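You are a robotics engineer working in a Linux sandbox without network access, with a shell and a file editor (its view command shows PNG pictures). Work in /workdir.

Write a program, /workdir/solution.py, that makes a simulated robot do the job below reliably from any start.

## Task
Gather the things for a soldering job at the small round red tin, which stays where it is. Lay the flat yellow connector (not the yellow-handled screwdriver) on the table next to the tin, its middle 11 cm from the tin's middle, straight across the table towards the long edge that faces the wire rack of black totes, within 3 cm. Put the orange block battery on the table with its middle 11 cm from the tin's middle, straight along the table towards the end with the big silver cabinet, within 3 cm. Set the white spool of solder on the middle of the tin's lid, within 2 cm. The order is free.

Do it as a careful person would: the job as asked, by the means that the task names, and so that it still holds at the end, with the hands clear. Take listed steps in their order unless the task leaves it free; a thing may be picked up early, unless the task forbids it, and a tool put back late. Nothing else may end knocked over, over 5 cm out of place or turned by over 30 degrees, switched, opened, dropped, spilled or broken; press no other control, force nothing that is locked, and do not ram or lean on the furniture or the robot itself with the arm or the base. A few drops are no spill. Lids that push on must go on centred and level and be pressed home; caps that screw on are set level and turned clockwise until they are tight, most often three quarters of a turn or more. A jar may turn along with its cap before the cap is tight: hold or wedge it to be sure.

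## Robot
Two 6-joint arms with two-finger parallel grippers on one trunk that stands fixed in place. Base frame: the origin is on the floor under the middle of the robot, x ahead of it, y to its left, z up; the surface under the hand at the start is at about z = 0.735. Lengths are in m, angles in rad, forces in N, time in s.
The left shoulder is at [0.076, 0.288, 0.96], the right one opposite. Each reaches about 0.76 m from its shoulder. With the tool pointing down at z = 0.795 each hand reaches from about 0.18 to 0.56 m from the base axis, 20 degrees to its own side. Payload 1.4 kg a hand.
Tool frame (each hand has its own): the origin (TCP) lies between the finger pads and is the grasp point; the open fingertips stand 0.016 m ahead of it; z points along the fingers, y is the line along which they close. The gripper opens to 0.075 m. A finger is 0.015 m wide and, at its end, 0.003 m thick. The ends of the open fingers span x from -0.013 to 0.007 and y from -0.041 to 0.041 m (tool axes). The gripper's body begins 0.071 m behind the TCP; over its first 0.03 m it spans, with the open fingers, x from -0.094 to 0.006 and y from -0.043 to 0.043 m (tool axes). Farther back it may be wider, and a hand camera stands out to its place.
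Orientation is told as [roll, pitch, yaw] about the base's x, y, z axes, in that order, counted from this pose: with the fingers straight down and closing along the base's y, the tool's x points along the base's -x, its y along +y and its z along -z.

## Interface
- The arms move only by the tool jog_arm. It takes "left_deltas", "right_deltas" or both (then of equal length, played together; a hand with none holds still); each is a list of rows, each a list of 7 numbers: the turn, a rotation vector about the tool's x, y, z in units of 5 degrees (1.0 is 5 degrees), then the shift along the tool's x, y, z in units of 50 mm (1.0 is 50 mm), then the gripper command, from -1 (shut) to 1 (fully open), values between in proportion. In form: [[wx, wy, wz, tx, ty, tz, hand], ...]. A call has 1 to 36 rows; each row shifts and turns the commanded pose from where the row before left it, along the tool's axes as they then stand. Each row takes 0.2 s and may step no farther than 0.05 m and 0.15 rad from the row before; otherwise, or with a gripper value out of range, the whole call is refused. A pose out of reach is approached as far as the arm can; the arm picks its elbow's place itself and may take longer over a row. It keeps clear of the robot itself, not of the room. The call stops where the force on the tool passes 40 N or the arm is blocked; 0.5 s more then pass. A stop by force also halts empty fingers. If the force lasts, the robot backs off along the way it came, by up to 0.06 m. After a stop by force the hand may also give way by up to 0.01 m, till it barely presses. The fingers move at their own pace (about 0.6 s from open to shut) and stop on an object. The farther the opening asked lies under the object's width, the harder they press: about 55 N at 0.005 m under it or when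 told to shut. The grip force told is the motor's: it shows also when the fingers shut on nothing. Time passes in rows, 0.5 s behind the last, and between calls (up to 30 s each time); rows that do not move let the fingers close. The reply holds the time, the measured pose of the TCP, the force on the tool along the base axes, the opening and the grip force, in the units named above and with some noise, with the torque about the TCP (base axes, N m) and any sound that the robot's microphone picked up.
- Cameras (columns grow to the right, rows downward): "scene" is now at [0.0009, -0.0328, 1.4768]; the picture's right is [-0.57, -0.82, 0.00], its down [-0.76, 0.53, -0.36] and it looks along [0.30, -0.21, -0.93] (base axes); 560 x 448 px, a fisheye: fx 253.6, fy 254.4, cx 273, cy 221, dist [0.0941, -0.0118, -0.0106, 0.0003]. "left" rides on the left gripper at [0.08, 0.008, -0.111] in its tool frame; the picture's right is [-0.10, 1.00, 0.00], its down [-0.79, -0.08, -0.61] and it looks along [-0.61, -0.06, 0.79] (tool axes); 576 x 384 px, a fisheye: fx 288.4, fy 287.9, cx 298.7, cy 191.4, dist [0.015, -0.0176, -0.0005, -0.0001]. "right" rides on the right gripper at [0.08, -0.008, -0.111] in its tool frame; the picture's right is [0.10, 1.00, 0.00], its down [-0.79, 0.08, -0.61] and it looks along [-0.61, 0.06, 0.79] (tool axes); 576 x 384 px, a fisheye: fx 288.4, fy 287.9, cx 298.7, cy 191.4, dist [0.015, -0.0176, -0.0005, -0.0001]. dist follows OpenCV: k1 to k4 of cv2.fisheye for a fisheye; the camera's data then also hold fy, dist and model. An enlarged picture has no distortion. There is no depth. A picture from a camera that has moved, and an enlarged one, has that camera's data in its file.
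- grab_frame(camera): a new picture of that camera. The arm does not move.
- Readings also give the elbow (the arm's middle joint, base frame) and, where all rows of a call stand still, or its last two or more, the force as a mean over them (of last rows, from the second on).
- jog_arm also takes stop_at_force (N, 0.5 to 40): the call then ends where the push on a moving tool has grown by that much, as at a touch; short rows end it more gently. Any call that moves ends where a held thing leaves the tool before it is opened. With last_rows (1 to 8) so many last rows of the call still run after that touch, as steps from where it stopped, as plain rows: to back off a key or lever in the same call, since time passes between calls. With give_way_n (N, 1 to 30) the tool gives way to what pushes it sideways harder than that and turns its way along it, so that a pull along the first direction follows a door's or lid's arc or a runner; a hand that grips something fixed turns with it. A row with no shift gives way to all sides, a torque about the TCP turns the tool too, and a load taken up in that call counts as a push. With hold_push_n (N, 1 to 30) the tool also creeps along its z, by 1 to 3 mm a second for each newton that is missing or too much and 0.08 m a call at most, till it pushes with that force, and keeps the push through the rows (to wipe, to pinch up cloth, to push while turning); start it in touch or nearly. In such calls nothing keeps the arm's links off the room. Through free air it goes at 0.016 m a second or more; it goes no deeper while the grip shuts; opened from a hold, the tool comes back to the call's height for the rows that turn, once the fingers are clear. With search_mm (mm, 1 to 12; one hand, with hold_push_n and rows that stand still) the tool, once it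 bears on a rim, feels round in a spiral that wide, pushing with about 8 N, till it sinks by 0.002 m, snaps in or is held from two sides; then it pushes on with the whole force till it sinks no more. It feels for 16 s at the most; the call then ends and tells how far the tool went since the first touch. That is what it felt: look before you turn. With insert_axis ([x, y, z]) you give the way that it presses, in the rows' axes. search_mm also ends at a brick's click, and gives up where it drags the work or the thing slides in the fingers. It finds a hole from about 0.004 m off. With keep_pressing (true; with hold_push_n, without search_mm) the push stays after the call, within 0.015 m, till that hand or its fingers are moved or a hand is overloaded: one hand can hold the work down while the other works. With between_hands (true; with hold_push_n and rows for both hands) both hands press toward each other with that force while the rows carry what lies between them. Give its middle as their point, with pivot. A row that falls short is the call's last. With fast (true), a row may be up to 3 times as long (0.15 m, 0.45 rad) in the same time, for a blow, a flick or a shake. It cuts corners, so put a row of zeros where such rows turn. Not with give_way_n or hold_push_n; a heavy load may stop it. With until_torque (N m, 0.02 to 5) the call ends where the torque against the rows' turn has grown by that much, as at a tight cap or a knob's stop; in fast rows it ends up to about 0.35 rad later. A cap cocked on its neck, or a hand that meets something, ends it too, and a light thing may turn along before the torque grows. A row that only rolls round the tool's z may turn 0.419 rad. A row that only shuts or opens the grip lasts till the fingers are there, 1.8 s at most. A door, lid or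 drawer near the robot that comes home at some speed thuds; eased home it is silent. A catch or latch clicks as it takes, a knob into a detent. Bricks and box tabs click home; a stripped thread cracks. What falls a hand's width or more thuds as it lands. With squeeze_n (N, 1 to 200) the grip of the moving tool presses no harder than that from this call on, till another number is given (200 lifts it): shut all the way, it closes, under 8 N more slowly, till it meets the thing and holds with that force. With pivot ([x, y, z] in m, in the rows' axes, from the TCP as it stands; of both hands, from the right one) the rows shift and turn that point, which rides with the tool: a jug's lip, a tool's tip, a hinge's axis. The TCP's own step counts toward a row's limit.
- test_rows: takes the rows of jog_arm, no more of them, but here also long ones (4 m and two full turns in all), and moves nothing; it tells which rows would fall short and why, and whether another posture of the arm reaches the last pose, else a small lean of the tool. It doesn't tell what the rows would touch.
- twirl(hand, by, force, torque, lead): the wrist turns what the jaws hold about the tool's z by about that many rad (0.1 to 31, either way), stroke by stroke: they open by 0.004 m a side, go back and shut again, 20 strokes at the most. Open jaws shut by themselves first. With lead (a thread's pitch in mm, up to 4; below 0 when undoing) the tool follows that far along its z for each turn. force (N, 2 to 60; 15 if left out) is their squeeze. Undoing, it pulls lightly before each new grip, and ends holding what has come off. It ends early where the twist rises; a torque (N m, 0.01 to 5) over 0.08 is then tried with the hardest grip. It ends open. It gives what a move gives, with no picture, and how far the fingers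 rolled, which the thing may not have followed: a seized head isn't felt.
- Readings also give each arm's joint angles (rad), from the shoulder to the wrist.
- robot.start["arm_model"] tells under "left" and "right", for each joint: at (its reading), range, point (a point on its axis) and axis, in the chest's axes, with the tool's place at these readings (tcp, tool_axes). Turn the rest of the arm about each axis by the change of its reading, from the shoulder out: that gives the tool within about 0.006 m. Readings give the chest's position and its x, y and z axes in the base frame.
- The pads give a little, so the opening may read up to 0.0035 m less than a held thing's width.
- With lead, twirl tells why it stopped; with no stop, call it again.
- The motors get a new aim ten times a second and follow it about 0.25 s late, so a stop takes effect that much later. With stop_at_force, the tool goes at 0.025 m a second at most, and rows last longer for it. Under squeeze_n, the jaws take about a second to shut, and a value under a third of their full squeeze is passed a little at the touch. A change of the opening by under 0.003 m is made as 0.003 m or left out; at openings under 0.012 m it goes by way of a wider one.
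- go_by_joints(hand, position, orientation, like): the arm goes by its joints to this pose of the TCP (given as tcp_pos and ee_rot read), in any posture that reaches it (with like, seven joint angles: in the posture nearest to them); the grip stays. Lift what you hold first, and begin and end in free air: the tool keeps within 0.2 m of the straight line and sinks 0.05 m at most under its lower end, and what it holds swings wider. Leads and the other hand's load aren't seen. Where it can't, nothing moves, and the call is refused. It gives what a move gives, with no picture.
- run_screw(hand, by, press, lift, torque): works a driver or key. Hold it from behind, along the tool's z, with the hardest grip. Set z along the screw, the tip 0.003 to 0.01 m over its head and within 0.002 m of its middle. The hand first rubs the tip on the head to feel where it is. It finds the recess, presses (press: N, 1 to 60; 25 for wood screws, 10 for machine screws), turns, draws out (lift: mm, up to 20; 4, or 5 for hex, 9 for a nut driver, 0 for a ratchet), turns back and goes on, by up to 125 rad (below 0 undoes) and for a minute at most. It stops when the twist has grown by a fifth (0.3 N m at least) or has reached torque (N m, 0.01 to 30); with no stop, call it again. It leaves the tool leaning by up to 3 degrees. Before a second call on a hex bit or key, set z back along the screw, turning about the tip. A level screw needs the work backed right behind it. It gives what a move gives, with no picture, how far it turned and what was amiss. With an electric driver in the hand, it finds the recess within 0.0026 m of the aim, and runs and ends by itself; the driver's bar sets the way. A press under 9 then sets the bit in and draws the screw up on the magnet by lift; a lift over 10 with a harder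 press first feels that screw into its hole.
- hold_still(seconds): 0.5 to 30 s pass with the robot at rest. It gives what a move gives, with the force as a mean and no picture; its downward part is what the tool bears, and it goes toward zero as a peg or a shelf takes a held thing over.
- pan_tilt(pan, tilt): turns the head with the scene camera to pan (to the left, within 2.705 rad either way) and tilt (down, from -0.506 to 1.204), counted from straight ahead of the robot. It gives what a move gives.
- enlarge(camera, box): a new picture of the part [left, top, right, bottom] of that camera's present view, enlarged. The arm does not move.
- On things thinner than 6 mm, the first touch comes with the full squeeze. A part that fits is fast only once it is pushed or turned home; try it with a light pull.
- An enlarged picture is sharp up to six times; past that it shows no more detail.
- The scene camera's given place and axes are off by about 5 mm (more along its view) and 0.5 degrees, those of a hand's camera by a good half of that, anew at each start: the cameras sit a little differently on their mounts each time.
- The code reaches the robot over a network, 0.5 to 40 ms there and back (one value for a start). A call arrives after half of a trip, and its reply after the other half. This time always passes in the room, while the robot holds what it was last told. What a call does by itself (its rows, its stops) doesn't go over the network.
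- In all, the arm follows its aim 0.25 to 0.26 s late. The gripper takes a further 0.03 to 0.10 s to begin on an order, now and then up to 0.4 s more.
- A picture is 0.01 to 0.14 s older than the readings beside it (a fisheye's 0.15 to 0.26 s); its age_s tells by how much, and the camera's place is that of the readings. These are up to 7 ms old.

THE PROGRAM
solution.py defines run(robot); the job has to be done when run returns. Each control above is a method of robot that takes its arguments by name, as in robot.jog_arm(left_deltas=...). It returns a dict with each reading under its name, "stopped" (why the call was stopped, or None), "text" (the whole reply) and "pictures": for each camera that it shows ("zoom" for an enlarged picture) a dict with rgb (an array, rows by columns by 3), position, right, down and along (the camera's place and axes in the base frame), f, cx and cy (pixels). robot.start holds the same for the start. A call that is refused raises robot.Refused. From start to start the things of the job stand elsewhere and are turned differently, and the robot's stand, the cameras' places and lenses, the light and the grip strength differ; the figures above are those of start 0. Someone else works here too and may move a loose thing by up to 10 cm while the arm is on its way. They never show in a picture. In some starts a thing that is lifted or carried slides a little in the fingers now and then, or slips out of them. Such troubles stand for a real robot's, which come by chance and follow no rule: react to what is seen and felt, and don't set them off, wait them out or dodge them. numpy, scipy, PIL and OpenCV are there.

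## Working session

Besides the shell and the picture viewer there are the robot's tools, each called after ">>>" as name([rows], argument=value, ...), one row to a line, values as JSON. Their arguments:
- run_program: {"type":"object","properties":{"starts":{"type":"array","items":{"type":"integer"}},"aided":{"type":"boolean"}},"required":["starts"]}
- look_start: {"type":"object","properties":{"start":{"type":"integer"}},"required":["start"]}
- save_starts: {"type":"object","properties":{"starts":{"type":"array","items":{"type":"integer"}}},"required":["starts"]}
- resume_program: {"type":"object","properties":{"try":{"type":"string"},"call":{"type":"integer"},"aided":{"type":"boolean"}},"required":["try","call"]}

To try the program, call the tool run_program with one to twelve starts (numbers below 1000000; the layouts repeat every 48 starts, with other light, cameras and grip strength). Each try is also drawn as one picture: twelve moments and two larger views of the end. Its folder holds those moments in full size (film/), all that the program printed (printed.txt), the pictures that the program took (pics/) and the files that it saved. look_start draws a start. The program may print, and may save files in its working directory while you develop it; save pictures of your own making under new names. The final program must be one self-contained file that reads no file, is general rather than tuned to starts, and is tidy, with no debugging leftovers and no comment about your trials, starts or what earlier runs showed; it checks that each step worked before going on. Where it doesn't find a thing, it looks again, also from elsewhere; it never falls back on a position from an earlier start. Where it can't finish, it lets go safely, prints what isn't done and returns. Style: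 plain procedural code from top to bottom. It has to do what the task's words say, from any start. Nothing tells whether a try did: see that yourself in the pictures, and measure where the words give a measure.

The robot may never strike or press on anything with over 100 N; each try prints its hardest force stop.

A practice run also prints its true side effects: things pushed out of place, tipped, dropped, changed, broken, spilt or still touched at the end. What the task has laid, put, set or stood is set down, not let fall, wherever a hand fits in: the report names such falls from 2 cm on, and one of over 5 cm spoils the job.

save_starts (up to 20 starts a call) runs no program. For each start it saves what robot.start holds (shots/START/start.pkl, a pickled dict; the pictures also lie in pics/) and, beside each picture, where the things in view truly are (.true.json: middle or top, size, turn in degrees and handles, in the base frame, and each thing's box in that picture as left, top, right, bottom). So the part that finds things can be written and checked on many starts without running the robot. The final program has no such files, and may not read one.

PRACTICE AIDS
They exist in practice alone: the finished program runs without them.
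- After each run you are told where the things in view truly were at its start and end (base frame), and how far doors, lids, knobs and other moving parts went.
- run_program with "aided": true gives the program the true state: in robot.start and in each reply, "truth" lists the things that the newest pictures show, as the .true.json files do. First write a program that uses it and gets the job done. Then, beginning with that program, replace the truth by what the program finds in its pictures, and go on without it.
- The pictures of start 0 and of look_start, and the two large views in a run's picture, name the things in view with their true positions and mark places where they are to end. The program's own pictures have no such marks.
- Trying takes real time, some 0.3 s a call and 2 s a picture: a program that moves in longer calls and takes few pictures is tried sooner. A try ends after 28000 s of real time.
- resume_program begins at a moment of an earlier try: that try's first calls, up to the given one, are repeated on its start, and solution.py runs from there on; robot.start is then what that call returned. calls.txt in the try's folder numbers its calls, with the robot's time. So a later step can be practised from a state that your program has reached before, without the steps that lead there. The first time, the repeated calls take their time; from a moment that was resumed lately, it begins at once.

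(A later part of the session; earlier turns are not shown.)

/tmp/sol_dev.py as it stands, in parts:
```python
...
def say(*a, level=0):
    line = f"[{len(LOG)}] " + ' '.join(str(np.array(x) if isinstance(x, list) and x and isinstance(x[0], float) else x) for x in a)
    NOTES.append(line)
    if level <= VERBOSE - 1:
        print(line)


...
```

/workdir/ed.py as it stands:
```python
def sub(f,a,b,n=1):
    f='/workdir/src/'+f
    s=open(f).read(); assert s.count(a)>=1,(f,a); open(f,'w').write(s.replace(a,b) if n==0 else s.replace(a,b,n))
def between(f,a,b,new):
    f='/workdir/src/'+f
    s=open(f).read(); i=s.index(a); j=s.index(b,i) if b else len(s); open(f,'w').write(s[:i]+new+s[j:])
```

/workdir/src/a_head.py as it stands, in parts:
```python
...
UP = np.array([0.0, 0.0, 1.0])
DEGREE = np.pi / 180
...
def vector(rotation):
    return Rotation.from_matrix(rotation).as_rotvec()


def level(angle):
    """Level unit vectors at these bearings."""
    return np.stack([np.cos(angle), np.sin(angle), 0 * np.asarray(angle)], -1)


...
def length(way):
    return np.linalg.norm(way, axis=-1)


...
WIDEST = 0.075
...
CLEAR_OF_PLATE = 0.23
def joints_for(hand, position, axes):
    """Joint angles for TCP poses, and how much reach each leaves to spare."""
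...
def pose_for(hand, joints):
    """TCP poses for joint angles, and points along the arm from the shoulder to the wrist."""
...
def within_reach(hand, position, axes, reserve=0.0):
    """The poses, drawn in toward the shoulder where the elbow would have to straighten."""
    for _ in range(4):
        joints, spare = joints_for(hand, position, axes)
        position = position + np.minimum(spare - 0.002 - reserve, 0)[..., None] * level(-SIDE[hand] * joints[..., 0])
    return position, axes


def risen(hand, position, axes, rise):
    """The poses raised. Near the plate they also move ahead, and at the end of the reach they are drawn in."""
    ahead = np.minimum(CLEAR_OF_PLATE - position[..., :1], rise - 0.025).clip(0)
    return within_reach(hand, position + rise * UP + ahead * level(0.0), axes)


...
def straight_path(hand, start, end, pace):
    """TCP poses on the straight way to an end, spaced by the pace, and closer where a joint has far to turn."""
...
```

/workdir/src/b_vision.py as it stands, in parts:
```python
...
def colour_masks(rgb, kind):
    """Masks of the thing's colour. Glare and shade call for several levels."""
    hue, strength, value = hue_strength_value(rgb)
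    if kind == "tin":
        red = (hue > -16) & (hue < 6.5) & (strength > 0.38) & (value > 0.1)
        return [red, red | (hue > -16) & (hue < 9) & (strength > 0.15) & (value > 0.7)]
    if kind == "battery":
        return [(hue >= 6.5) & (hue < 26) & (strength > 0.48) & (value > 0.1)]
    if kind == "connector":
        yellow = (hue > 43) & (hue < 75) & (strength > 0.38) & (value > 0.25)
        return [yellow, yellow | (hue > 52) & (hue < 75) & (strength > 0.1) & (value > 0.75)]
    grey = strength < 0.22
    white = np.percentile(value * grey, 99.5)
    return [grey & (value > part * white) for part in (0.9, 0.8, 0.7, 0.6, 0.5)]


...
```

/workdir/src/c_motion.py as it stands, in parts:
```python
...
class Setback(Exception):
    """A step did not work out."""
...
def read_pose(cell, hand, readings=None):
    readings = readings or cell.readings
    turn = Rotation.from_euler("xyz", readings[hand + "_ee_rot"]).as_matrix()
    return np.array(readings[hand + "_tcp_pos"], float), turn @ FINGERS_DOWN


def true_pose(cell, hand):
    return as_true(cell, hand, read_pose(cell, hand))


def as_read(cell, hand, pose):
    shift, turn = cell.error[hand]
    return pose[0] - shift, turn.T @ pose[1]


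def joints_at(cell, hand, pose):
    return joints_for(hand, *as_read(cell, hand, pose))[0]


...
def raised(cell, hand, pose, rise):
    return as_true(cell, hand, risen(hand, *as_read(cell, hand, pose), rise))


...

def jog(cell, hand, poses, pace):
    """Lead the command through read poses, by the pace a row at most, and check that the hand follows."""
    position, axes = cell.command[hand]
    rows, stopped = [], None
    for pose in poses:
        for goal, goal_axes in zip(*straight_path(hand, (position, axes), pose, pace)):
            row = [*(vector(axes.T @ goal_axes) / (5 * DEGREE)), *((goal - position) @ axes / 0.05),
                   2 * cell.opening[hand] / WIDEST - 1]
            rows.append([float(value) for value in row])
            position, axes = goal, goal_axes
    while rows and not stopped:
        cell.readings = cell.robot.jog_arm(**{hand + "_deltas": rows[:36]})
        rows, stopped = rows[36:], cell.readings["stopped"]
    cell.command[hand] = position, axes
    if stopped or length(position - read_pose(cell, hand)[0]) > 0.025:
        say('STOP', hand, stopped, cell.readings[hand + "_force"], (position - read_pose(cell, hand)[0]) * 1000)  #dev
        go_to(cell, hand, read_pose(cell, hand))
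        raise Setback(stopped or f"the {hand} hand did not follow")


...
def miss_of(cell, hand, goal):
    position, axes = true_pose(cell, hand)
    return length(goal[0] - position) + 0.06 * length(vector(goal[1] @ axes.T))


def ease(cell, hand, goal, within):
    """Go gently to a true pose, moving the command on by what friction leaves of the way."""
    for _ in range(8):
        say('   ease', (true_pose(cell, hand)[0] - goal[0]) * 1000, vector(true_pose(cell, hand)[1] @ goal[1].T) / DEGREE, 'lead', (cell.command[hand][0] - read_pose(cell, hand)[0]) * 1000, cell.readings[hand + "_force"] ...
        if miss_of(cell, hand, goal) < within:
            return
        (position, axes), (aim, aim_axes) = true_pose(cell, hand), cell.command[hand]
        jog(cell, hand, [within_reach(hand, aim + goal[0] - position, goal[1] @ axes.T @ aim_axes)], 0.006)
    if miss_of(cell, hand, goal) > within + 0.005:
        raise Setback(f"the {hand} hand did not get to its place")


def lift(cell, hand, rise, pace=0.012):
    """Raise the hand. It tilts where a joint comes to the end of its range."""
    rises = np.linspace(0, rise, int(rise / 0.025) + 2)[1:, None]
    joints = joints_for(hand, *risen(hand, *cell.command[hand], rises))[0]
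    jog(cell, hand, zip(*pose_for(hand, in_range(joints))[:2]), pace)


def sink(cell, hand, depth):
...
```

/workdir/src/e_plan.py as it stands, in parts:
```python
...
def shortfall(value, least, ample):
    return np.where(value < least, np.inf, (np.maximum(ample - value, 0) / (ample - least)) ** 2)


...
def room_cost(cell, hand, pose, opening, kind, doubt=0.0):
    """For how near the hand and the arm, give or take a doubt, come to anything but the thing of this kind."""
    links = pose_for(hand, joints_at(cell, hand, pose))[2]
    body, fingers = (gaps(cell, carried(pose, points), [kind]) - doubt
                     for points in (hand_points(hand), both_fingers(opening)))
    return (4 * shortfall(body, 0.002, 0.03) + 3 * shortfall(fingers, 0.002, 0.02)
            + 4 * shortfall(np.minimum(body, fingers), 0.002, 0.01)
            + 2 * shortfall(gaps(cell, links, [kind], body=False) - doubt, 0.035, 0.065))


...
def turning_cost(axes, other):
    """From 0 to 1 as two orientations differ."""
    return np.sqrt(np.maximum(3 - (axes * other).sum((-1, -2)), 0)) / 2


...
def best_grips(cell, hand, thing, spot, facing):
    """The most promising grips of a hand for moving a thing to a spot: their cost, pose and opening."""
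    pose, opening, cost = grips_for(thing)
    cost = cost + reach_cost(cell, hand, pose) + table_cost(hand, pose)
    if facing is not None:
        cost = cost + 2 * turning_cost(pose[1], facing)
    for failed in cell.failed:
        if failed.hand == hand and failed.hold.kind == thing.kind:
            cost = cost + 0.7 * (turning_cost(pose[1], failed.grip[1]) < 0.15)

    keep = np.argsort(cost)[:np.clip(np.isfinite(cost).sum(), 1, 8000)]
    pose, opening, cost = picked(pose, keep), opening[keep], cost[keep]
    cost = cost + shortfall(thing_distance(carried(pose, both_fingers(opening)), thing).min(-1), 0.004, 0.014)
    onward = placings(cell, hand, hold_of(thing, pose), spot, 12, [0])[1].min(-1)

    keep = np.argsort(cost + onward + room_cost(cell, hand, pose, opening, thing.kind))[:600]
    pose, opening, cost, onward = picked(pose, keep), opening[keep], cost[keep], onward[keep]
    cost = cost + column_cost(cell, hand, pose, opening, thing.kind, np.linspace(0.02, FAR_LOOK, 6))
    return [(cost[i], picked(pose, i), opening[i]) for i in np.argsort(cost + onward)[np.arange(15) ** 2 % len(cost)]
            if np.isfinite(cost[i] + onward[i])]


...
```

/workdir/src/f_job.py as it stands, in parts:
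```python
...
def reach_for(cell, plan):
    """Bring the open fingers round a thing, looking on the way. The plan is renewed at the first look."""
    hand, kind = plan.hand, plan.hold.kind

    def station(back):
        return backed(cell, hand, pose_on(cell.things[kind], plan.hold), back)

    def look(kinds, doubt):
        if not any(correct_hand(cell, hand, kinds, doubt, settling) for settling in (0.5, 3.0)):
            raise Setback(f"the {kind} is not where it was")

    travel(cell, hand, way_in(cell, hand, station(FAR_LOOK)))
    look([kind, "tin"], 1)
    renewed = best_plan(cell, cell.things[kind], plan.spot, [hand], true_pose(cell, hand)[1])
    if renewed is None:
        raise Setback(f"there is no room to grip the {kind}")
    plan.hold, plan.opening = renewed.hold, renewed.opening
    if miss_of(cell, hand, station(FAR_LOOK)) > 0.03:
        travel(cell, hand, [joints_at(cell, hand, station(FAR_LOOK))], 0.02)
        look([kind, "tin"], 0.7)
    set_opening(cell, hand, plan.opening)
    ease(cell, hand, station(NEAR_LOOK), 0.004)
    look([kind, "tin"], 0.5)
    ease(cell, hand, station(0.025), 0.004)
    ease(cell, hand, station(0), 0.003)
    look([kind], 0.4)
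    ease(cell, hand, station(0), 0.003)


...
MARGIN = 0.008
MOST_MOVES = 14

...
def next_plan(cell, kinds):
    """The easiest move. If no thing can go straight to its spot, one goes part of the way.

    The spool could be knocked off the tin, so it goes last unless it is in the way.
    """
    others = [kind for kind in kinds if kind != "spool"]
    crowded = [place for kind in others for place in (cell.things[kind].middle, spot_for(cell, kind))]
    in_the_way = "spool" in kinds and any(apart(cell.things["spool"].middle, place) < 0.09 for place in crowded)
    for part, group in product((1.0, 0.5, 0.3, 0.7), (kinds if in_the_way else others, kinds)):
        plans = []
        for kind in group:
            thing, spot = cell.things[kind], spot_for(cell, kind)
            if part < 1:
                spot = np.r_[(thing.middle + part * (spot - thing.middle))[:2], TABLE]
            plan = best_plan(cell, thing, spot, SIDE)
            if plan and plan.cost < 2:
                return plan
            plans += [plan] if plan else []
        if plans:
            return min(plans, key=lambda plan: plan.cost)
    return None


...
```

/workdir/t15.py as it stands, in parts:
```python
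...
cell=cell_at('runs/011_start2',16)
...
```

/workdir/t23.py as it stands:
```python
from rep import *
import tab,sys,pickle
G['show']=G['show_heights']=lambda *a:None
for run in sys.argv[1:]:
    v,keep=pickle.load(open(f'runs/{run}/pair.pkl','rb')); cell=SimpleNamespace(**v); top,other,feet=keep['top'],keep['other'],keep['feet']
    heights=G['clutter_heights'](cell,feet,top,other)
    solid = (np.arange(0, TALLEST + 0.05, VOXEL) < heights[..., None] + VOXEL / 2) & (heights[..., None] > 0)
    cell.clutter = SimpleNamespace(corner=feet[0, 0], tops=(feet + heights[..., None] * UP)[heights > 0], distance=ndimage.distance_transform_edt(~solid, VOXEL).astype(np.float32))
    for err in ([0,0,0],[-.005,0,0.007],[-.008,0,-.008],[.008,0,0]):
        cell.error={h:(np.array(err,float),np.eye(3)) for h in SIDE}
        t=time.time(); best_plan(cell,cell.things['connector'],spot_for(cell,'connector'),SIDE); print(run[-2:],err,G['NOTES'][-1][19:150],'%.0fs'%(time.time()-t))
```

```bash
cd /workdir && python - <<'E'
from ed import *
sub('a_head.py','''    """The poses raised. Near the plate they also move ahead, and at the end of the reach they are drawn in."""
    ahead = np.minimum(CLEAR_OF_PLATE - position[..., :1], rise - 0.025).clip(0)
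    return within_reach(hand, position + rise * UP + ahead * level(0.0), axes)''',
'''    """The poses raised. Near the plate they also move ahead, and they keep the elbow from snapping through."""
    ahead = np.minimum(CLEAR_OF_PLATE - position[..., :1], rise - 0.025).clip(0)
    return within_reach(hand, position + rise * UP + ahead * level(0.0), axes, reserve=0.12 * np.squeeze(rise))''')
between('c_motion.py','def ease(','def lift(','''def ease(cell, hand, goal, within):
    """Go gently to a true pose, moving each joint's command on by what friction leaves of its way.

    Where something holds the hand up, the command stays too near for it to press hard.
    """
    for _ in range(8):
        say('   ease', (true_pose(cell, hand)[0] - goal[0]) * 1000, vector(true_pose(cell, hand)[1] @ goal[1].T) / DEGREE, 'lead', (cell.command[hand][0] - read_pose(cell, hand)[0]) * 1000, cell.readings[hand + "_force"], level=2)  #dev
        if miss_of(cell, hand, goal) < within:
            return
        lead = joints_for(hand, *cell.command[hand])[0] - joints_for(hand, *read_pose(cell, hand))[0]
        position, axes, _ = pose_for(hand, joints_at(cell, hand, goal) + lead)
        position[2] = max(position[2], as_read(cell, hand, goal)[0][2] - 0.014)
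        aim = within_reach(hand, position, axes, reserve=-0.001)
        jog(cell, hand, [aim], 0.005, settling=2)
    if miss_of(cell, hand, goal) > within + 0.005:
        raise Setback(f"the {hand} hand did not get to its place")


''')
sub('c_motion.py','def jog(cell, hand, poses, pace):','def jog(cell, hand, poses, pace, settling=0):')
sub('c_motion.py','''    position, axes = cell.command[hand]
    rows, stopped = [], None
    for pose in poses:
        for goal, goal_axes in zip(*straight_path(hand, (position, axes), pose, pace)):
            row = [*(vector(axes.T @ goal_axes) / (5 * DEGREE)), *((goal - position) @ axes / 0.05),
                   2 * cell.opening[hand] / WIDEST - 1]
            rows.append([float(value) for value in row])
            position, axes = goal, goal_axes
''','''    position, axes = cell.command[hand]
    rows, stopped, grip = [], None, 2 * cell.opening[hand] / WIDEST - 1
    for pose in poses:
        for goal, goal_axes in zip(*straight_path(hand, (position, axes), pose, pace)):
            rows.append(np.r_[vector(axes.T @ goal_axes) / (5 * DEGREE), (goal - position) @ axes / 0.05, grip].tolist())
            position, axes = goal, goal_axes
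    rows += [[0, 0, 0, 0, 0, 0, grip]] * settling
''')
sub('c_motion.py','read_pose(cell, hand)[0]) > 0.025:','read_pose(cell, hand)[0]) > 0.035:')
sub('b_vision.py','''        yellow = (hue > 43) & (hue < 75) & (strength > 0.38) & (value > 0.25)
        return [yellow, yellow | (hue > 52) & (hue < 75) & (strength > 0.1) & (value > 0.75)]''',
'''        yellow = (hue > 43) & (hue < 75) & (strength > 0.38)
        lit = yellow & (value > 0.25)
        return [lit, lit | (hue > 52) & (hue < 75) & (strength > 0.1) & (value > 0.75), yellow & (value > 0.1)]''')
sub('e_plan.py','''            cost = cost + 0.7 * (turning_cost(pose[1], failed.grip[1]) < 0.15)
''','''            unlike = turning_cost(pose[1], failed.grip[1]) / 0.1 + length(pose[0] - failed.grip[0]) / 0.02
            cost = cost + 2 / (1 + unlike ** 2)
''')
sub('f_job.py','''    plan.hold, plan.opening = renewed.hold, renewed.opening
''','''    plan.grip, plan.hold, plan.opening = renewed.grip, renewed.hold, renewed.opening
''')
sub('f_job.py','''    The spool could be knocked off the tin, so it goes last unless it is in the way.
    """
    others = [kind for kind in kinds if kind != "spool"]
''','''    The spool could be knocked off the tin, so it goes last unless it is in the way or the others keep failing.
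    """
    others = [kind for kind in kinds if kind != "spool" and sum(plan.hold.kind == kind for plan in cell.failed) < 4]
''')
sub('f_job.py','MOST_MOVES = 14','MOST_MOVES = 16')
sub('e_plan.py','''    return (4 * shortfall(body, 0.002, 0.03) + 3 * shortfall(fingers, 0.002, 0.02)
            + 4 * shortfall(np.minimum(body, fingers), 0.002, 0.01)''','''    return (4 * shortfall(body, 0.0, 0.03) + 3 * shortfall(fingers, 0.0, 0.02)
            + 6 * shortfall(np.minimum(body, fingers), 0.0, 0.01)''')
E
python build.py dev; python t23.py 020_start{76,62,60} | awk 'NR%4==1'
```

```text
1682 lines
76 [0, 0, 0] right cost 9.1 (place 0.9) [701.8 -37.1 755.3] head 2 tilt 51 bank 10 pad [0. 0. 8.] open 54 gaps [ 6.6 12.7 12.5] spare 3 -> [ 518 2s
62 [0, 0, 0] left cost 6.9 (place 0.8) [685.6  18.9 755.7] head -14 tilt 48 bank -10 pad [-5.5  0.   8. ] open 54 gaps [ 8.5  8.3 20.1] spare 3  3s
60 [0, 0, 0] left cost 12.7 (place 1.7) [686.5  25.3 755.7] head -22 tilt 48 bank -10 pad [-16.7  -0.    8. ] open 54 gaps [ 3.5  3.9 20.1] spar 2s
```

>>> run_program(starts=[54,76,62,69,52,58], aided=true)

```text
start 54: the program ran to its end; ended at 1077 s after 683 calls; force stops 2, the hardest at 40 N; side effects: none; picture: runs/027_start54/film.png
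truly, at the start (base frame, m): thermocouple connector middle [0.713, -0.055, 0.746], turned -104.0 degrees; work table top [0.59, -0.2, 0.735], turned -90.0 degrees; block battery middle [0.372, 0.074, 0.759], turned 117.0 degrees; solder spool middle [0.214, -0.178, 0.75], turned 102.0 degrees; flux tin lid middle [0.41, -0.1, 0.788], turned -90.0 degrees; flux tin middle [0.41, -0.1, 0.763], turned -90.0 degrees; rubber grommet middle [0.379, 0.275, 0.738], turned -90.0 degrees; splice connector middle [0.325, 0.32, 0.74], turned -70.0 degrees; motor connector middle [0.525, -0.314, 0.745], turned -90.0 degrees; data plug middle [0.526, 0.235, 0.739], turned -90.0 degrees; usb cable middle [0.461, 0.325, 0.737]; power adapter middle [0.606, 0.052, 0.749], turned 60.0 degrees; stepper motor middle [0.63, -0.055, 0.764], turned -80.0 degrees; usb plug middle [0.658, 0.11, 0.738], turned -80.0 degrees; laptop lid middle [0.408, 0.467, 0.871], turned to 107.0 degrees (shut 0.0, open 135.0); blower rotor middle [0.225, 0.442, 1.144], turned to 0.0 degrees (shut 0.0, open 360.0)
truly, at the end (base frame, m): thermocouple connector middle [0.519, -0.108, 0.746], turned -152.0 degrees; work table top [0.59, -0.2, 0.735], turned -90.0 degrees; block battery middle [0.413, -0.21, 0.759], turned 120.0 degrees; solder spool middle [0.404, -0.101, 0.81], turned 96.0 degrees; flux tin lid middle [0.404, -0.101, 0.788], turned -94.0 degrees; blower rotor middle [0.225, 0.442, 1.144], turned to 0.0 degrees (shut 0.0, open 360.0)
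truly, parts that move: laptop lid turns from 0 (shut) to 135 (open) degrees: 107 at the start, 107 to 107 on the way, 107 at the end; blower rotor turns from 0 (shut) to 360 (open) degrees: 0 at the start, 0 to 0 on the way, 0 at the end; carton lid turns from 0 (shut) to 150 (open) degrees: -0 at the start, -0 to -0 on the way, -0 at the end
Setback: the connector is not where it was.
Setback: the right hand did not get to its place.
Setback: there is no room to grip the connector.
Setback: the right hand did not get to its place.
Setback: stopped in row 16 (right hand): the held thing left the tool; the commanded pose is now the measured one.
Setback: stopped in row 3 (right hand): the force on the tool passed its limit at 40 N (the readings are from after the stop); the commanded pose is now the measured one.
Setback: the right hand did not get to its place.
Setback: stopped in row 2 (right hand): the force on the tool passed its limit at 40 N (the readings are from after the stop); the commanded pose is now the measured one.
Setback: stopped in row 5 (right hand): the arm was blocked; the commanded pose is now the measured one.
Setback: the right hand did not get to its place.
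Setback: the right hand did not follow.
The connector, the battery and the spool are in place.

start 76: the program ran to its end; ended at 410 s after 256 calls; force stops 0; side effects: none; picture: runs/027_start76/film.png
truly, at the start (base frame, m): thermocouple connector middle [0.712, -0.041, 0.746], turned -104.0 degrees; work table top [0.59, -0.2, 0.735], turned -90.0 degrees; block battery middle [0.494, 0.051, 0.759], turned 32.0 degrees; solder spool middle [0.274, -0.194, 0.75], turned 74.0 degrees; flux tin lid middle [0.41, -0.1, 0.788], turned -90.0 degrees; flux tin middle [0.41, -0.1, 0.763], turned -90.0 degrees; rubber grommet middle [0.379, 0.275, 0.738], turned -90.0 degrees; splice connector middle [0.325, 0.32, 0.74], turned -70.0 degrees; motor connector middle [0.525, -0.314, 0.745], turned -90.0 degrees; data plug middle [0.526, 0.235, 0.739], turned -90.0 degrees; usb cable middle [0.461, 0.325, 0.737]; power adapter middle [0.606, 0.052, 0.749], turned 60.0 degrees; laptop lid middle [0.408, 0.467, 0.871], turned to 107.0 degrees (shut 0.0, open 135.0); stepper motor middle [0.63, -0.055, 0.764], turned -80.0 degrees; usb plug middle [0.658, 0.11, 0.738], turned -80.0 degrees; blower rotor middle [0.225, 0.442, 1.144], turned to 0.0 degrees (shut 0.0, open 360.0)
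truly, at the end (base frame, m): thermocouple connector middle [0.528, -0.097, 0.746], turned -17.0 degrees; work table top [0.59, -0.2, 0.735], turned -90.0 degrees; block battery middle [0.412, -0.21, 0.759], turned 31.0 degrees; solder spool middle [0.414, -0.102, 0.81], turned 72.0 degrees; flux tin lid middle [0.41, -0.1, 0.788], turned -90.0 degrees; blower rotor middle [0.225, 0.442, 1.144], turned to 0.0 degrees (shut 0.0, open 360.0)
truly, parts that move: laptop lid turns from 0 (shut) to 135 (open) degrees: 107 at the start, 107 to 107 on the way, 107 at the end; blower rotor turns from 0 (shut) to 360 (open) degrees: 0 at the start, 0 to 0 on the way, 0 at the end; carton lid turns from 0 (shut) to 150 (open) degrees: -0 at the start, -0 to -0 on the way, -0 at the end
Setback: the spool is not where it was.
The connector, the battery and the spool are in place.

start 62: the program ran to its end; ended at 340 s after 210 calls; force stops 0; side effects: none; picture: runs/027_start62/film.png
truly, at the start (base frame, m): thermocouple connector middle [0.707, 0.011, 0.746], turned -104.0 degrees; work table top [0.59, -0.15, 0.735], turned -90.0 degrees; block battery middle [0.363, 0.144, 0.759], turned 168.0 degrees; solder spool middle [0.297, -0.246, 0.75], turned -11.0 degrees; flux tin lid middle [0.41, -0.05, 0.788], turned -90.0 degrees; flux tin middle [0.41, -0.05, 0.763], turned -90.0 degrees; motor connector middle [0.525, -0.264, 0.745], turned -90.0 degrees; rubber grommet middle [0.379, 0.325, 0.738], turned -90.0 degrees; power adapter middle [0.606, 0.102, 0.749], turned 60.0 degrees; data plug middle [0.526, 0.285, 0.739], turned -90.0 degrees; splice connector middle [0.325, 0.37, 0.74], turned -70.0 degrees; stepper motor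 middle [0.63, -0.005, 0.764], turned -80.0 degrees; usb cable middle [0.461, 0.375, 0.737]; usb plug middle [0.658, 0.16, 0.738], turned -80.0 degrees; screwdriver middle [0.639, -0.353, 0.747], turned -160.0 degrees
truly, at the end (base frame, m): thermocouple connector middle [0.525, -0.061, 0.746], turned -153.0 degrees; work table top [0.59, -0.15, 0.735], turned -90.0 degrees; block battery middle [0.413, -0.159, 0.759], turned 141.0 degrees; solder spool middle [0.411, -0.047, 0.81], turned -9.0 degrees; flux tin lid middle [0.41, -0.05, 0.788], turned -90.0 degrees
truly, parts that move: blower rotor turns from 0 (shut) to 360 (open) degrees: 0 at the start, 0 to 0 on the way, 0 at the end; laptop lid turns from 0 (shut) to 135 (open) degrees: 107 at the start, 107 to 107 on the way, 107 at the end; carton lid turns from 0 (shut) to 150 (open) degrees: -0 at the start, -0 to -0 on the way, -0 at the end
The connector, the battery and the spool are in place.

start 69: the program ran to its end; ended at 335 s after 223 calls; force stops 0; side effects: none; picture: runs/027_start69/film.png
truly, at the start (base frame, m): thermocouple connector middle [0.763, 0.088, 0.746], turned -104.0 degrees; work table top [0.59, -0.15, 0.735], turned -90.0 degrees; block battery middle [0.468, 0.024, 0.759], turned -160.0 degrees; solder spool middle [0.355, -0.245, 0.75], turned -107.0 degrees; flux tin lid middle [0.41, -0.05, 0.788], turned -90.0 degrees; flux tin middle [0.41, -0.05, 0.763], turned -90.0 degrees; rubber grommet middle [0.379, 0.325, 0.738], turned -90.0 degrees; splice connector middle [0.325, 0.37, 0.74], turned -70.0 degrees; data plug middle [0.526, 0.285, 0.739], turned -90.0 degrees; power adapter middle [0.606, 0.102, 0.749], turned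 60.0 degrees; usb cable middle [0.461, 0.375, 0.737]; stepper motor middle [0.63, -0.005, 0.764], turned -80.0 degrees; motor connector middle [0.525, -0.264, 0.745], turned -90.0 degrees; usb plug middle [0.658, 0.16, 0.738], turned -80.0 degrees; laptop lid middle [0.408, 0.517, 0.871], turned to 107.0 degrees (shut 0.0, open 135.0)
truly, at the end (base frame, m): thermocouple connector middle [0.521, -0.05, 0.746], turned -152.0 degrees; work table top [0.59, -0.15, 0.735], turned -90.0 degrees; block battery middle [0.411, -0.16, 0.759], turned -161.0 degrees; solder spool middle [0.411, -0.049, 0.81], turned -107.0 degrees; flux tin lid middle [0.41, -0.05, 0.788], turned -90.0 degrees
truly, parts that move: laptop lid turns from 0 (shut) to 135 (open) degrees: 107 at the start, 107 to 107 on the way, 107 at the end; blower rotor turns from 0 (shut) to 360 (open) degrees: 0 at the start, 0 to 0 on the way, 0 at the end; carton lid turns from 0 (shut) to 150 (open) degrees: -0 at the start, -0 to -0 on the way, -0 at the end
The connector, the battery and the spool are in place.

start 52: the program ran to its end; ended at 332 s after 216 calls; force stops 0; side effects: none; picture: runs/027_start52/film.png
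truly, at the start (base frame, m): thermocouple connector middle [0.72, -0.038, 0.746], turned -104.0 degrees; work table top [0.59, -0.2, 0.735], turned -90.0 degrees; block battery middle [0.378, 0.054, 0.759], turned -69.0 degrees; solder spool middle [0.31, -0.133, 0.75], turned -164.0 degrees; flux tin lid middle [0.41, -0.1, 0.788], turned -90.0 degrees; flux tin middle [0.41, -0.1, 0.763], turned -90.0 degrees; motor connector middle [0.525, -0.314, 0.745], turned -90.0 degrees; rubber grommet middle [0.379, 0.275, 0.738], turned -90.0 degrees; splice connector middle [0.325, 0.32, 0.74], turned -70.0 degrees; data plug middle [0.526, 0.235, 0.739], turned -90.0 degrees; stepper motor middle [0.63, -0.055, 0.764], turned -80.0 degrees; usb cable middle [0.461, 0.325, 0.737]; blower rotor middle [0.225, 0.442, 1.144], turned to 0.0 degrees (shut 0.0, open 360.0); power adapter middle [0.606, 0.052, 0.749], turned 60.0 degrees; screwdriver middle [0.639, -0.403, 0.747], turned -160.0 degrees
truly, at the end (base frame, m): thermocouple connector middle [0.532, -0.1, 0.746], turned -29.0 degrees; work table top [0.59, -0.2, 0.735], turned -90.0 degrees; block battery middle [0.413, -0.209, 0.759], turned -70.0 degrees; solder spool middle [0.415, -0.097, 0.81], turned -156.0 degrees; flux tin lid middle [0.41, -0.1, 0.788], turned -90.0 degrees; blower rotor middle [0.225, 0.442, 1.144], turned to 0.0 degrees (shut 0.0, open 360.0)
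truly, parts that move: blower rotor turns from 0 (shut) to 360 (open) degrees: 0 at the start, 0 to 0 on the way, 0 at the end; laptop lid turns from 0 (shut) to 135 (open) degrees: 107 at the start, 107 to 107 on the way, 107 at the end; carton lid turns from 0 (shut) to 150 (open) degrees: -0 at the start, -0 to -0 on the way, -0 at the end
The connector, the battery and the spool are in place.

start 58: the program ran to its end; ended at 336 s after 213 calls; force stops 0; side effects: none; picture: runs/027_start58/film.png
truly, at the start (base frame, m): thermocouple connector middle [0.714, -0.014, 0.746], turned -104.0 degrees; work table top [0.59, -0.15, 0.735], turned -90.0 degrees; block battery middle [0.372, 0.121, 0.759], turned -66.0 degrees; solder spool middle [0.252, -0.073, 0.75], turned 20.0 degrees; flux tin lid middle [0.41, -0.05, 0.788], turned -90.0 degrees; flux tin middle [0.41, -0.05, 0.763], turned -90.0 degrees; rubber grommet middle [0.379, 0.325, 0.738], turned -90.0 degrees; motor connector middle [0.525, -0.264, 0.745], turned -90.0 degrees; splice connector middle [0.325, 0.37, 0.74], turned -70.0 degrees; data plug middle [0.526, 0.285, 0.739], turned -90.0 degrees; power adapter middle [0.606, 0.102, 0.749], turned 60.0 degrees; usb cable middle [0.461, 0.375, 0.737]; blower rotor middle [0.225, 0.492, 1.144], turned to 0.0 degrees (shut 0.0, open 360.0); stepper motor middle [0.63, -0.005, 0.764], turned -80.0 degrees
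truly, at the end (base frame, m): thermocouple connector middle [0.527, -0.041, 0.746], turned -17.0 degrees; work table top [0.59, -0.15, 0.735], turned -90.0 degrees; block battery middle [0.413, -0.159, 0.759], turned -70.0 degrees; solder spool middle [0.411, -0.05, 0.81], turned 16.0 degrees; flux tin lid middle [0.41, -0.05, 0.788], turned -90.0 degrees
truly, parts that move: blower rotor turns from 0 (shut) to 360 (open) degrees: 0 at the start, 0 to 0 on the way, 0 at the end; laptop lid turns from 0 (shut) to 135 (open) degrees: 107 at the start, 107 to 107 on the way, 107 at the end; carton lid turns from 0 (shut) to 150 (open) degrees: -0 at the start, -0 to -0 on the way, -0 at the end
The connector, the battery and the spool are in place.
```

```bash
cd /workdir && grep -n "plan\|SETB\|STOP\|grip\|unseen\|touch\|held\|placing" runs/027_start54/notes.txt | cut -c1-190
```

```text
11:[44] plan connector right cost 7.3 (place 0.9) [703.7 -38.4 755.3] head 3 tilt 51 bank 10 pad [0. 0. 8.] open 54 gaps [10.5 19.5 12.5] spare 2 -> [523.6 -90.9 758.5] head 56 tilt 47 bank 
12:[44] plan battery right cost 0.7 (place 0.0) [373.7  82.8 767. ] head 28 tilt 12 bank 0 pad [0. 0. 2.] open 56 gaps [98.7 92.9 87.3] spare 45 -> [ 413.7 -198.3  767. ] head 30 tilt 12 ban
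18:[49] plan battery right cost 0.8 (place 0.0) [373.1  85.1 766.7] head 28 tilt 15 bank 0 pad [0. 0. 2.] open 56 gaps [93.6 94.  85.9] spare 43 -> [ 413.4 -198.5  766.7] head 30 tilt 15 ban
38:[65]   grip 0.0249 56.5
51:[68]   held at [373.5  83.  777.1] yaw -62  err [ 3.5 14. ] trueyaw 117.0 dz 2.1 tilt 4 truetilt 4 0.88
52:[68]   placing 0.06 [ 417.  -198.4  773. ] head 30 tilt 9 bank 0
67:[73]   held at [ 427.3 -206.3  845.9] yaw -61  err [ 5.3 11.7] trueyaw 119.0 dz -0.1 tilt 3 truetilt 4 0.98
68:[73]   placing 0.04 [ 416.4 -198.8  773.8] head 30 tilt 10 bank 0
86:[89]   touch [-0.4 -0.2 -0.1]
95:[113] plan connector right cost 7.4 (place 1.0) [703.5 -38.7 755.3] head 3 tilt 51 bank 10 pad [0. 0. 8.] open 54 gaps [11.8 15.8 12.5] spare 3 -> [524.7 -91.2 758.5] head 66 tilt 47 bank
98:[116]   unseen connector in sight
101:[118]   unseen connector in sight
102:[118] SETBACK the connector is not where it was
111:[141] plan connector right cost 9.3 (place 1.0) [692.6 -36.1 755.7] head 3 tilt 48 bank 10 pad [-11.1  -0.    8. ] open 54 gaps [ 6.8 15.4 20.1] spare 3 -> [ 517.8 -100.   759.6] head 66
114:[144]   unseen connector in sight
118:[146] plan connector right cost 14.6 (place 0.9) [677.4 -36.6 755.7] head 12 tilt 48 bank 10 pad [-27.8  -0.    8. ] open 54 gaps [ 2.9  5.8 20.1] spare 4 -> [ 503.6 -109.3  760.6] head 
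138:[163] SETBACK the right hand did not get to its place
139:[165] STOP right stopped in row 12 (right hand): the arm was blocked; the commanded pose is now the measured one [-6.3 -2.2 -6.5] [ 1.9  2.  20.5]
148:[188] plan connector right cost 9.9 (place 1.0) [703.8 -39.3 755.3] head 11 tilt 51 bank 10 pad [0. 0. 8.] open 54 gaps [12.9 16.1 12.5] spare 4 -> [524.6 -91.3 758.5] head 64 tilt 47 ba
152:[191] plan connector None
153:[191] SETBACK there is no room to grip the connector
162:[214] plan connector right cost 9.5 (place 1.0) [693.1 -35.9 755.7] head 3 tilt 48 bank 10 pad [-11.1  -0.    8. ] open 54 gaps [ 9.3 15.8 20.1] spare 2 -> [ 517.8 -100.2  759.6] head 66
166:[217] plan connector right cost 18.9 (place 1.2) [689.2 -38.1 754.9] head 5 tilt 54 bank 10 pad [-16.7  -0.    8. ] open 54 gaps [ 1.4 13.   4.2] spare 4 -> [ 514.  -104.6  759.2] head 6
182:[230] SETBACK the right hand did not get to its place
183:[231] STOP right stopped in row 8 (right hand): the arm was blocked; the commanded pose is now the measured one [-13.9  -6.2   0.2] [ -9.1  -5.1 -19.4]
192:[253] plan connector right cost 10.6 (place 1.0) [692.7 -36.1 755.7] head 3 tilt 48 bank 10 pad [-11.1   0.    8. ] open 54 gaps [11.2 13.6 20.1] spare 3 -> [517.9 -99.8 759.6] head 66 t
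193:[253] plan spool right cost 2.0 (place 0.4) [ 224.8 -163.1  763.5] head -60 tilt -24 bank 0 pad [0. 0. 5.] open 75 gaps [28.7 24.3 55.2] spare 302 -> [417.  -84.8 822.5] head -56 tilt -2
198:[257] plan spool right cost 2.5 (place 0.5) [ 222.6 -167.8  763.6] head -60 tilt -30 bank 0 pad [0. 0. 5.] open 75 gaps [34.1 23.7 43. ] spare 274 -> [417.5 -85.5 822.6] head -67 tilt -3
217:[272]   grip 0.0546 55.8
242:[275]   held at [ 231.5 -164.7  786.9] yaw -4  err [ 9.5 10.3] trueyaw 102.0 dz -0.1 tilt 1 truetilt 0 0.95
243:[275]   placing 0.54 [415.3 -86.2 822.6] head -67 tilt -31 bank 0
244:[276] STOP right stopped in row 16 (right hand): the held thing left the tool; the commanded pose is now the measured one [-0.3 -0.1 -0.3] [55.8 35.   0.7]
245:[277] SETBACK stopped in row 16 (right hand): the held thing left the tool; the commanded pose is now the measured one
254:[303] plan connector right cost 10.7 (place 1.0) [693.5 -36.1 755.7] head 3 tilt 48 bank 10 pad [-11.1  -0.    8. ] open 54 gaps [11.2 13.4 20.1] spare 2 -> [ 517.8 -100.1  759.6] head 6
255:[303] plan spool right cost 1.4 (place 0.2) [ 310.4 -130.   762.5] head 20 tilt 0 bank 0 pad [0. 0. 5.] open 75 gaps [39.5 37.4 85.5] spare 188 -> [413.5 -87.  821.5] head 18 tilt 0 bank
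260:[308] plan spool right cost 1.4 (place 0.2) [ 309.  -133.6  762. ] head 20 tilt 6 bank 0 pad [0. 0. 5.] open 75 gaps [37.9 47.2 84. ] spare 197 -> [412.9 -87.3 821. ] head 19 tilt 6 bank
280:[324]   grip 0.056 55.6
305:[327]   held at [ 306.8 -133.5  782.6] yaw 3  err [ 7.8 10.5] trueyaw 104.0 dz 0.6 tilt 1 truetilt 1 0.81
306:[327]   placing 0.36 [414.6 -88.4 819.7] head 18 tilt 6 bank 0
329:[332]   held at [411.6 -80.9 853.1] yaw 0  err [ 5.6 13.1] trueyaw 101.0 dz 1.1 tilt 0 truetilt 1 0.84
330:[332]   placing 0.35 [414.7 -88.6 819.6] head 17 tilt 6 bank 0
347:[347]   touch [ 1.4 -0.5  1.2]
355:[370] plan connector right cost 11.1 (place 1.0) [693.1 -36.  755.7] head 3 tilt 48 bank 10 pad [-11.1  -0.    8. ] open 54 gaps [ 8.9 13.1 20.1] spare 2 -> [ 517.8 -100.1  759.6] head 6
358:[373] plan connector right cost 15.6 (place 1.0) [688.6 -39.  755.3] head 12 tilt 51 bank 10 pad [-16.6   0.    8. ] open 54 gaps [ 4.8 17.1 12.5] spare 3 -> [ 511.8 -102.3  759.5] head 
366:[380]   unseen connector hidden
379:[392]   unseen connector hidden
384:[396] STOP right stopped in row 3 (right hand): the force on the tool passed its limit at 40 N (the readings are from after the stop); the commanded pose is now the measured one [-8.5 -2
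385:[397] SETBACK stopped in row 3 (right hand): the force on the tool passed its limit at 40 N (the readings are from after the stop); the commanded pose is now the measured one
393:[418] plan connector right cost 11.7 (place 1.8) [687.6 -35.1 755.3] head 11 tilt 51 bank -10 pad [-16.7  -0.    8. ] open 54 gaps [ 8.5 13.3 15.2] spare 3 -> [ 529.8 -108.2  759.5] head
396:[421] plan connector right cost 17.6 (place 1.3) [693.9 -38.7 754.9] head 4 tilt 54 bank 10 pad [-11.1  -0.    8. ] open 54 gaps [ 6.  10.9  4.2] spare 5 -> [ 517.6 -100.2  758.8] head 6
412:[436] SETBACK the right hand did not get to its place
420:[457] plan connector right cost 10.9 (place 1.1) [682.9 -34.2 755.7] head 11 tilt 48 bank 0 pad [-22.2  -0.    8. ] open 54 gaps [ 8.4 14.6 23.8] spare 5 -> [ 510.9 -109.4  755.7] head 7
423:[460] plan connector right cost 14.7 (place 1.4) [694.6 -38.8 754.9] head 12 tilt 54 bank 0 pad [-11.1   0.    8. ] open 54 gaps [ 7.7 18.2  7.6] spare 2 -> [ 518.2 -100.4  758.8] head 7
431:[467]   unseen connector hidden
443:[477] STOP right stopped in row 2 (right hand): the force on the tool passed its limit at 40 N (the readings are from after the stop); the commanded pose is now the measured one [ 4.7  2
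444:[478] SETBACK stopped in row 2 (right hand): the force on the tool passed its limit at 40 N (the readings are from after the stop); the commanded pose is now the measured one
445:[480] STOP right stopped in row 12 (right hand): the arm was blocked; the commanded pose is now the measured one [-4.7 -2.4 -6.1] [-0.6  3.  16. ]
453:[502] plan connector right cost 12.5 (place 1.8) [688.  -35.2 755.3] head 11 tilt 51 bank -10 pad [-16.6   0.    8. ] open 54 gaps [ 9.2 13.3 15.2] spare 3 -> [ 529.8 -108.2  759.5] head
456:[505] plan connector right cost 17.8 (place 1.4) [699.8 -40.9 754.9] head 12 tilt 54 bank 10 pad [-5.6 -0.   8. ] open 54 gaps [11.7 21.1  4.2] spare 3 -> [520.1 -95.2 758.4] head 64 til
464:[512]   unseen connector hidden
474:[520] STOP right stopped in row 5 (right hand): the arm was blocked; the commanded pose is now the measured one [ 4.   1.7 -1.8] [ 0.3 -0.3  4. ]
475:[521] SETBACK stopped in row 5 (right hand): the arm was blocked; the commanded pose is now the measured one
476:[522] STOP right stopped in row 8 (right hand): the arm was blocked; the commanded pose is now the measured one [-14.3  -5.3   0.9] [ -7.1  -2.6 -23.8]
484:[543] plan connector right cost 12.7 (place 1.8) [688.2 -35.2 755.3] head 11 tilt 51 bank -10 pad [-16.7  -0.    8. ] open 54 gaps [ 9.2 14.6 15.2] spare 2 -> [ 529.8 -108.2  759.5] head
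487:[546] plan connector right cost 18.0 (place 1.1) [678.4 -36.6 755.7] head 12 tilt 48 bank 10 pad [-27.8  -0.    8. ] open 54 gaps [ 5.  11.  20.1] spare 2 -> [ 503.5 -109.5  760.6] head 
496:[554]   unseen connector hidden
511:[567] SETBACK the right hand did not get to its place
512:[568] STOP right stopped in row 9 (right hand): the arm was blocked (hand on something outside); the commanded pose is now the measured one [-14.6  -6.2   1. ] [-13.9  -3.9 -16.8]
520:[589] plan connector right cost 10.6 (place 1.1) [688.  -33.6 755.7] head -5 tilt 48 bank 10 pad [-16.6  -0.    8. ] open 54 gaps [12.7 14.3 20.1] spare 2 -> [ 516.9 -106.1  759.9] head 
523:[592] plan connector right cost 15.8 (place 1.1) [684.5 -38.4 754.9] head 13 tilt 54 bank 0 pad [-22.2  -0.    8. ] open 54 gaps [ 9.3 18.8  7.6] spare 2 -> [ 511.1 -108.9  759.5] head 7
538:[605] STOP right None [-17.2  -8.3   7. ] [-10.1  -6.1 -35.3]
539:[606] SETBACK the right hand did not follow
540:[607] STOP right stopped in row 8 (right hand): the arm was blocked; the commanded pose is now the measured one [-10.1  -5.3  -0.5] [ 8.9  3.  23.8]
548:[628] plan connector left cost 10.1 (place 0.7) [672.8 -27.1 755.3] head -21 tilt 51 bank -10 pad [-33.3  -0.    8. ] open 43 gaps [12.3  7.9 12.5] spare 3 -> [502.7 -52.7 760.7] head -5
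551:[631] plan connector left cost 12.4 (place 1.0) [678.1 -32.8 754.9] head -12 tilt 54 bank -10 pad [-27.7   0.    8. ] open 54 gaps [ 5.5 10.1  4.2] spare 3 -> [510.3 -54.1 759.8] head -6
568:[645]   grip 0.0252 56.5
577:[648]   held at [706.4 -30.5 762.4] yaw -11  err [ 2.4 15.5] trueyaw -102.0 dz 2.4 tilt 10 truetilt 11 0.78
578:[648]   placing 0.81 [503.  -42.6 758.6] head -60 tilt 49 bank 1
590:[653]   held at [545.9 -65.  820.6] yaw -58  err [14.9 19. ] trueyaw -150.0 dz -0.4 tilt 6 truetilt 6 0.91
591:[653]   placing 0.41 [503. -44. 760.] head -61 tilt 49 bank 1
614:[674]   touch [ 4.4 -4.  -2.1]
```

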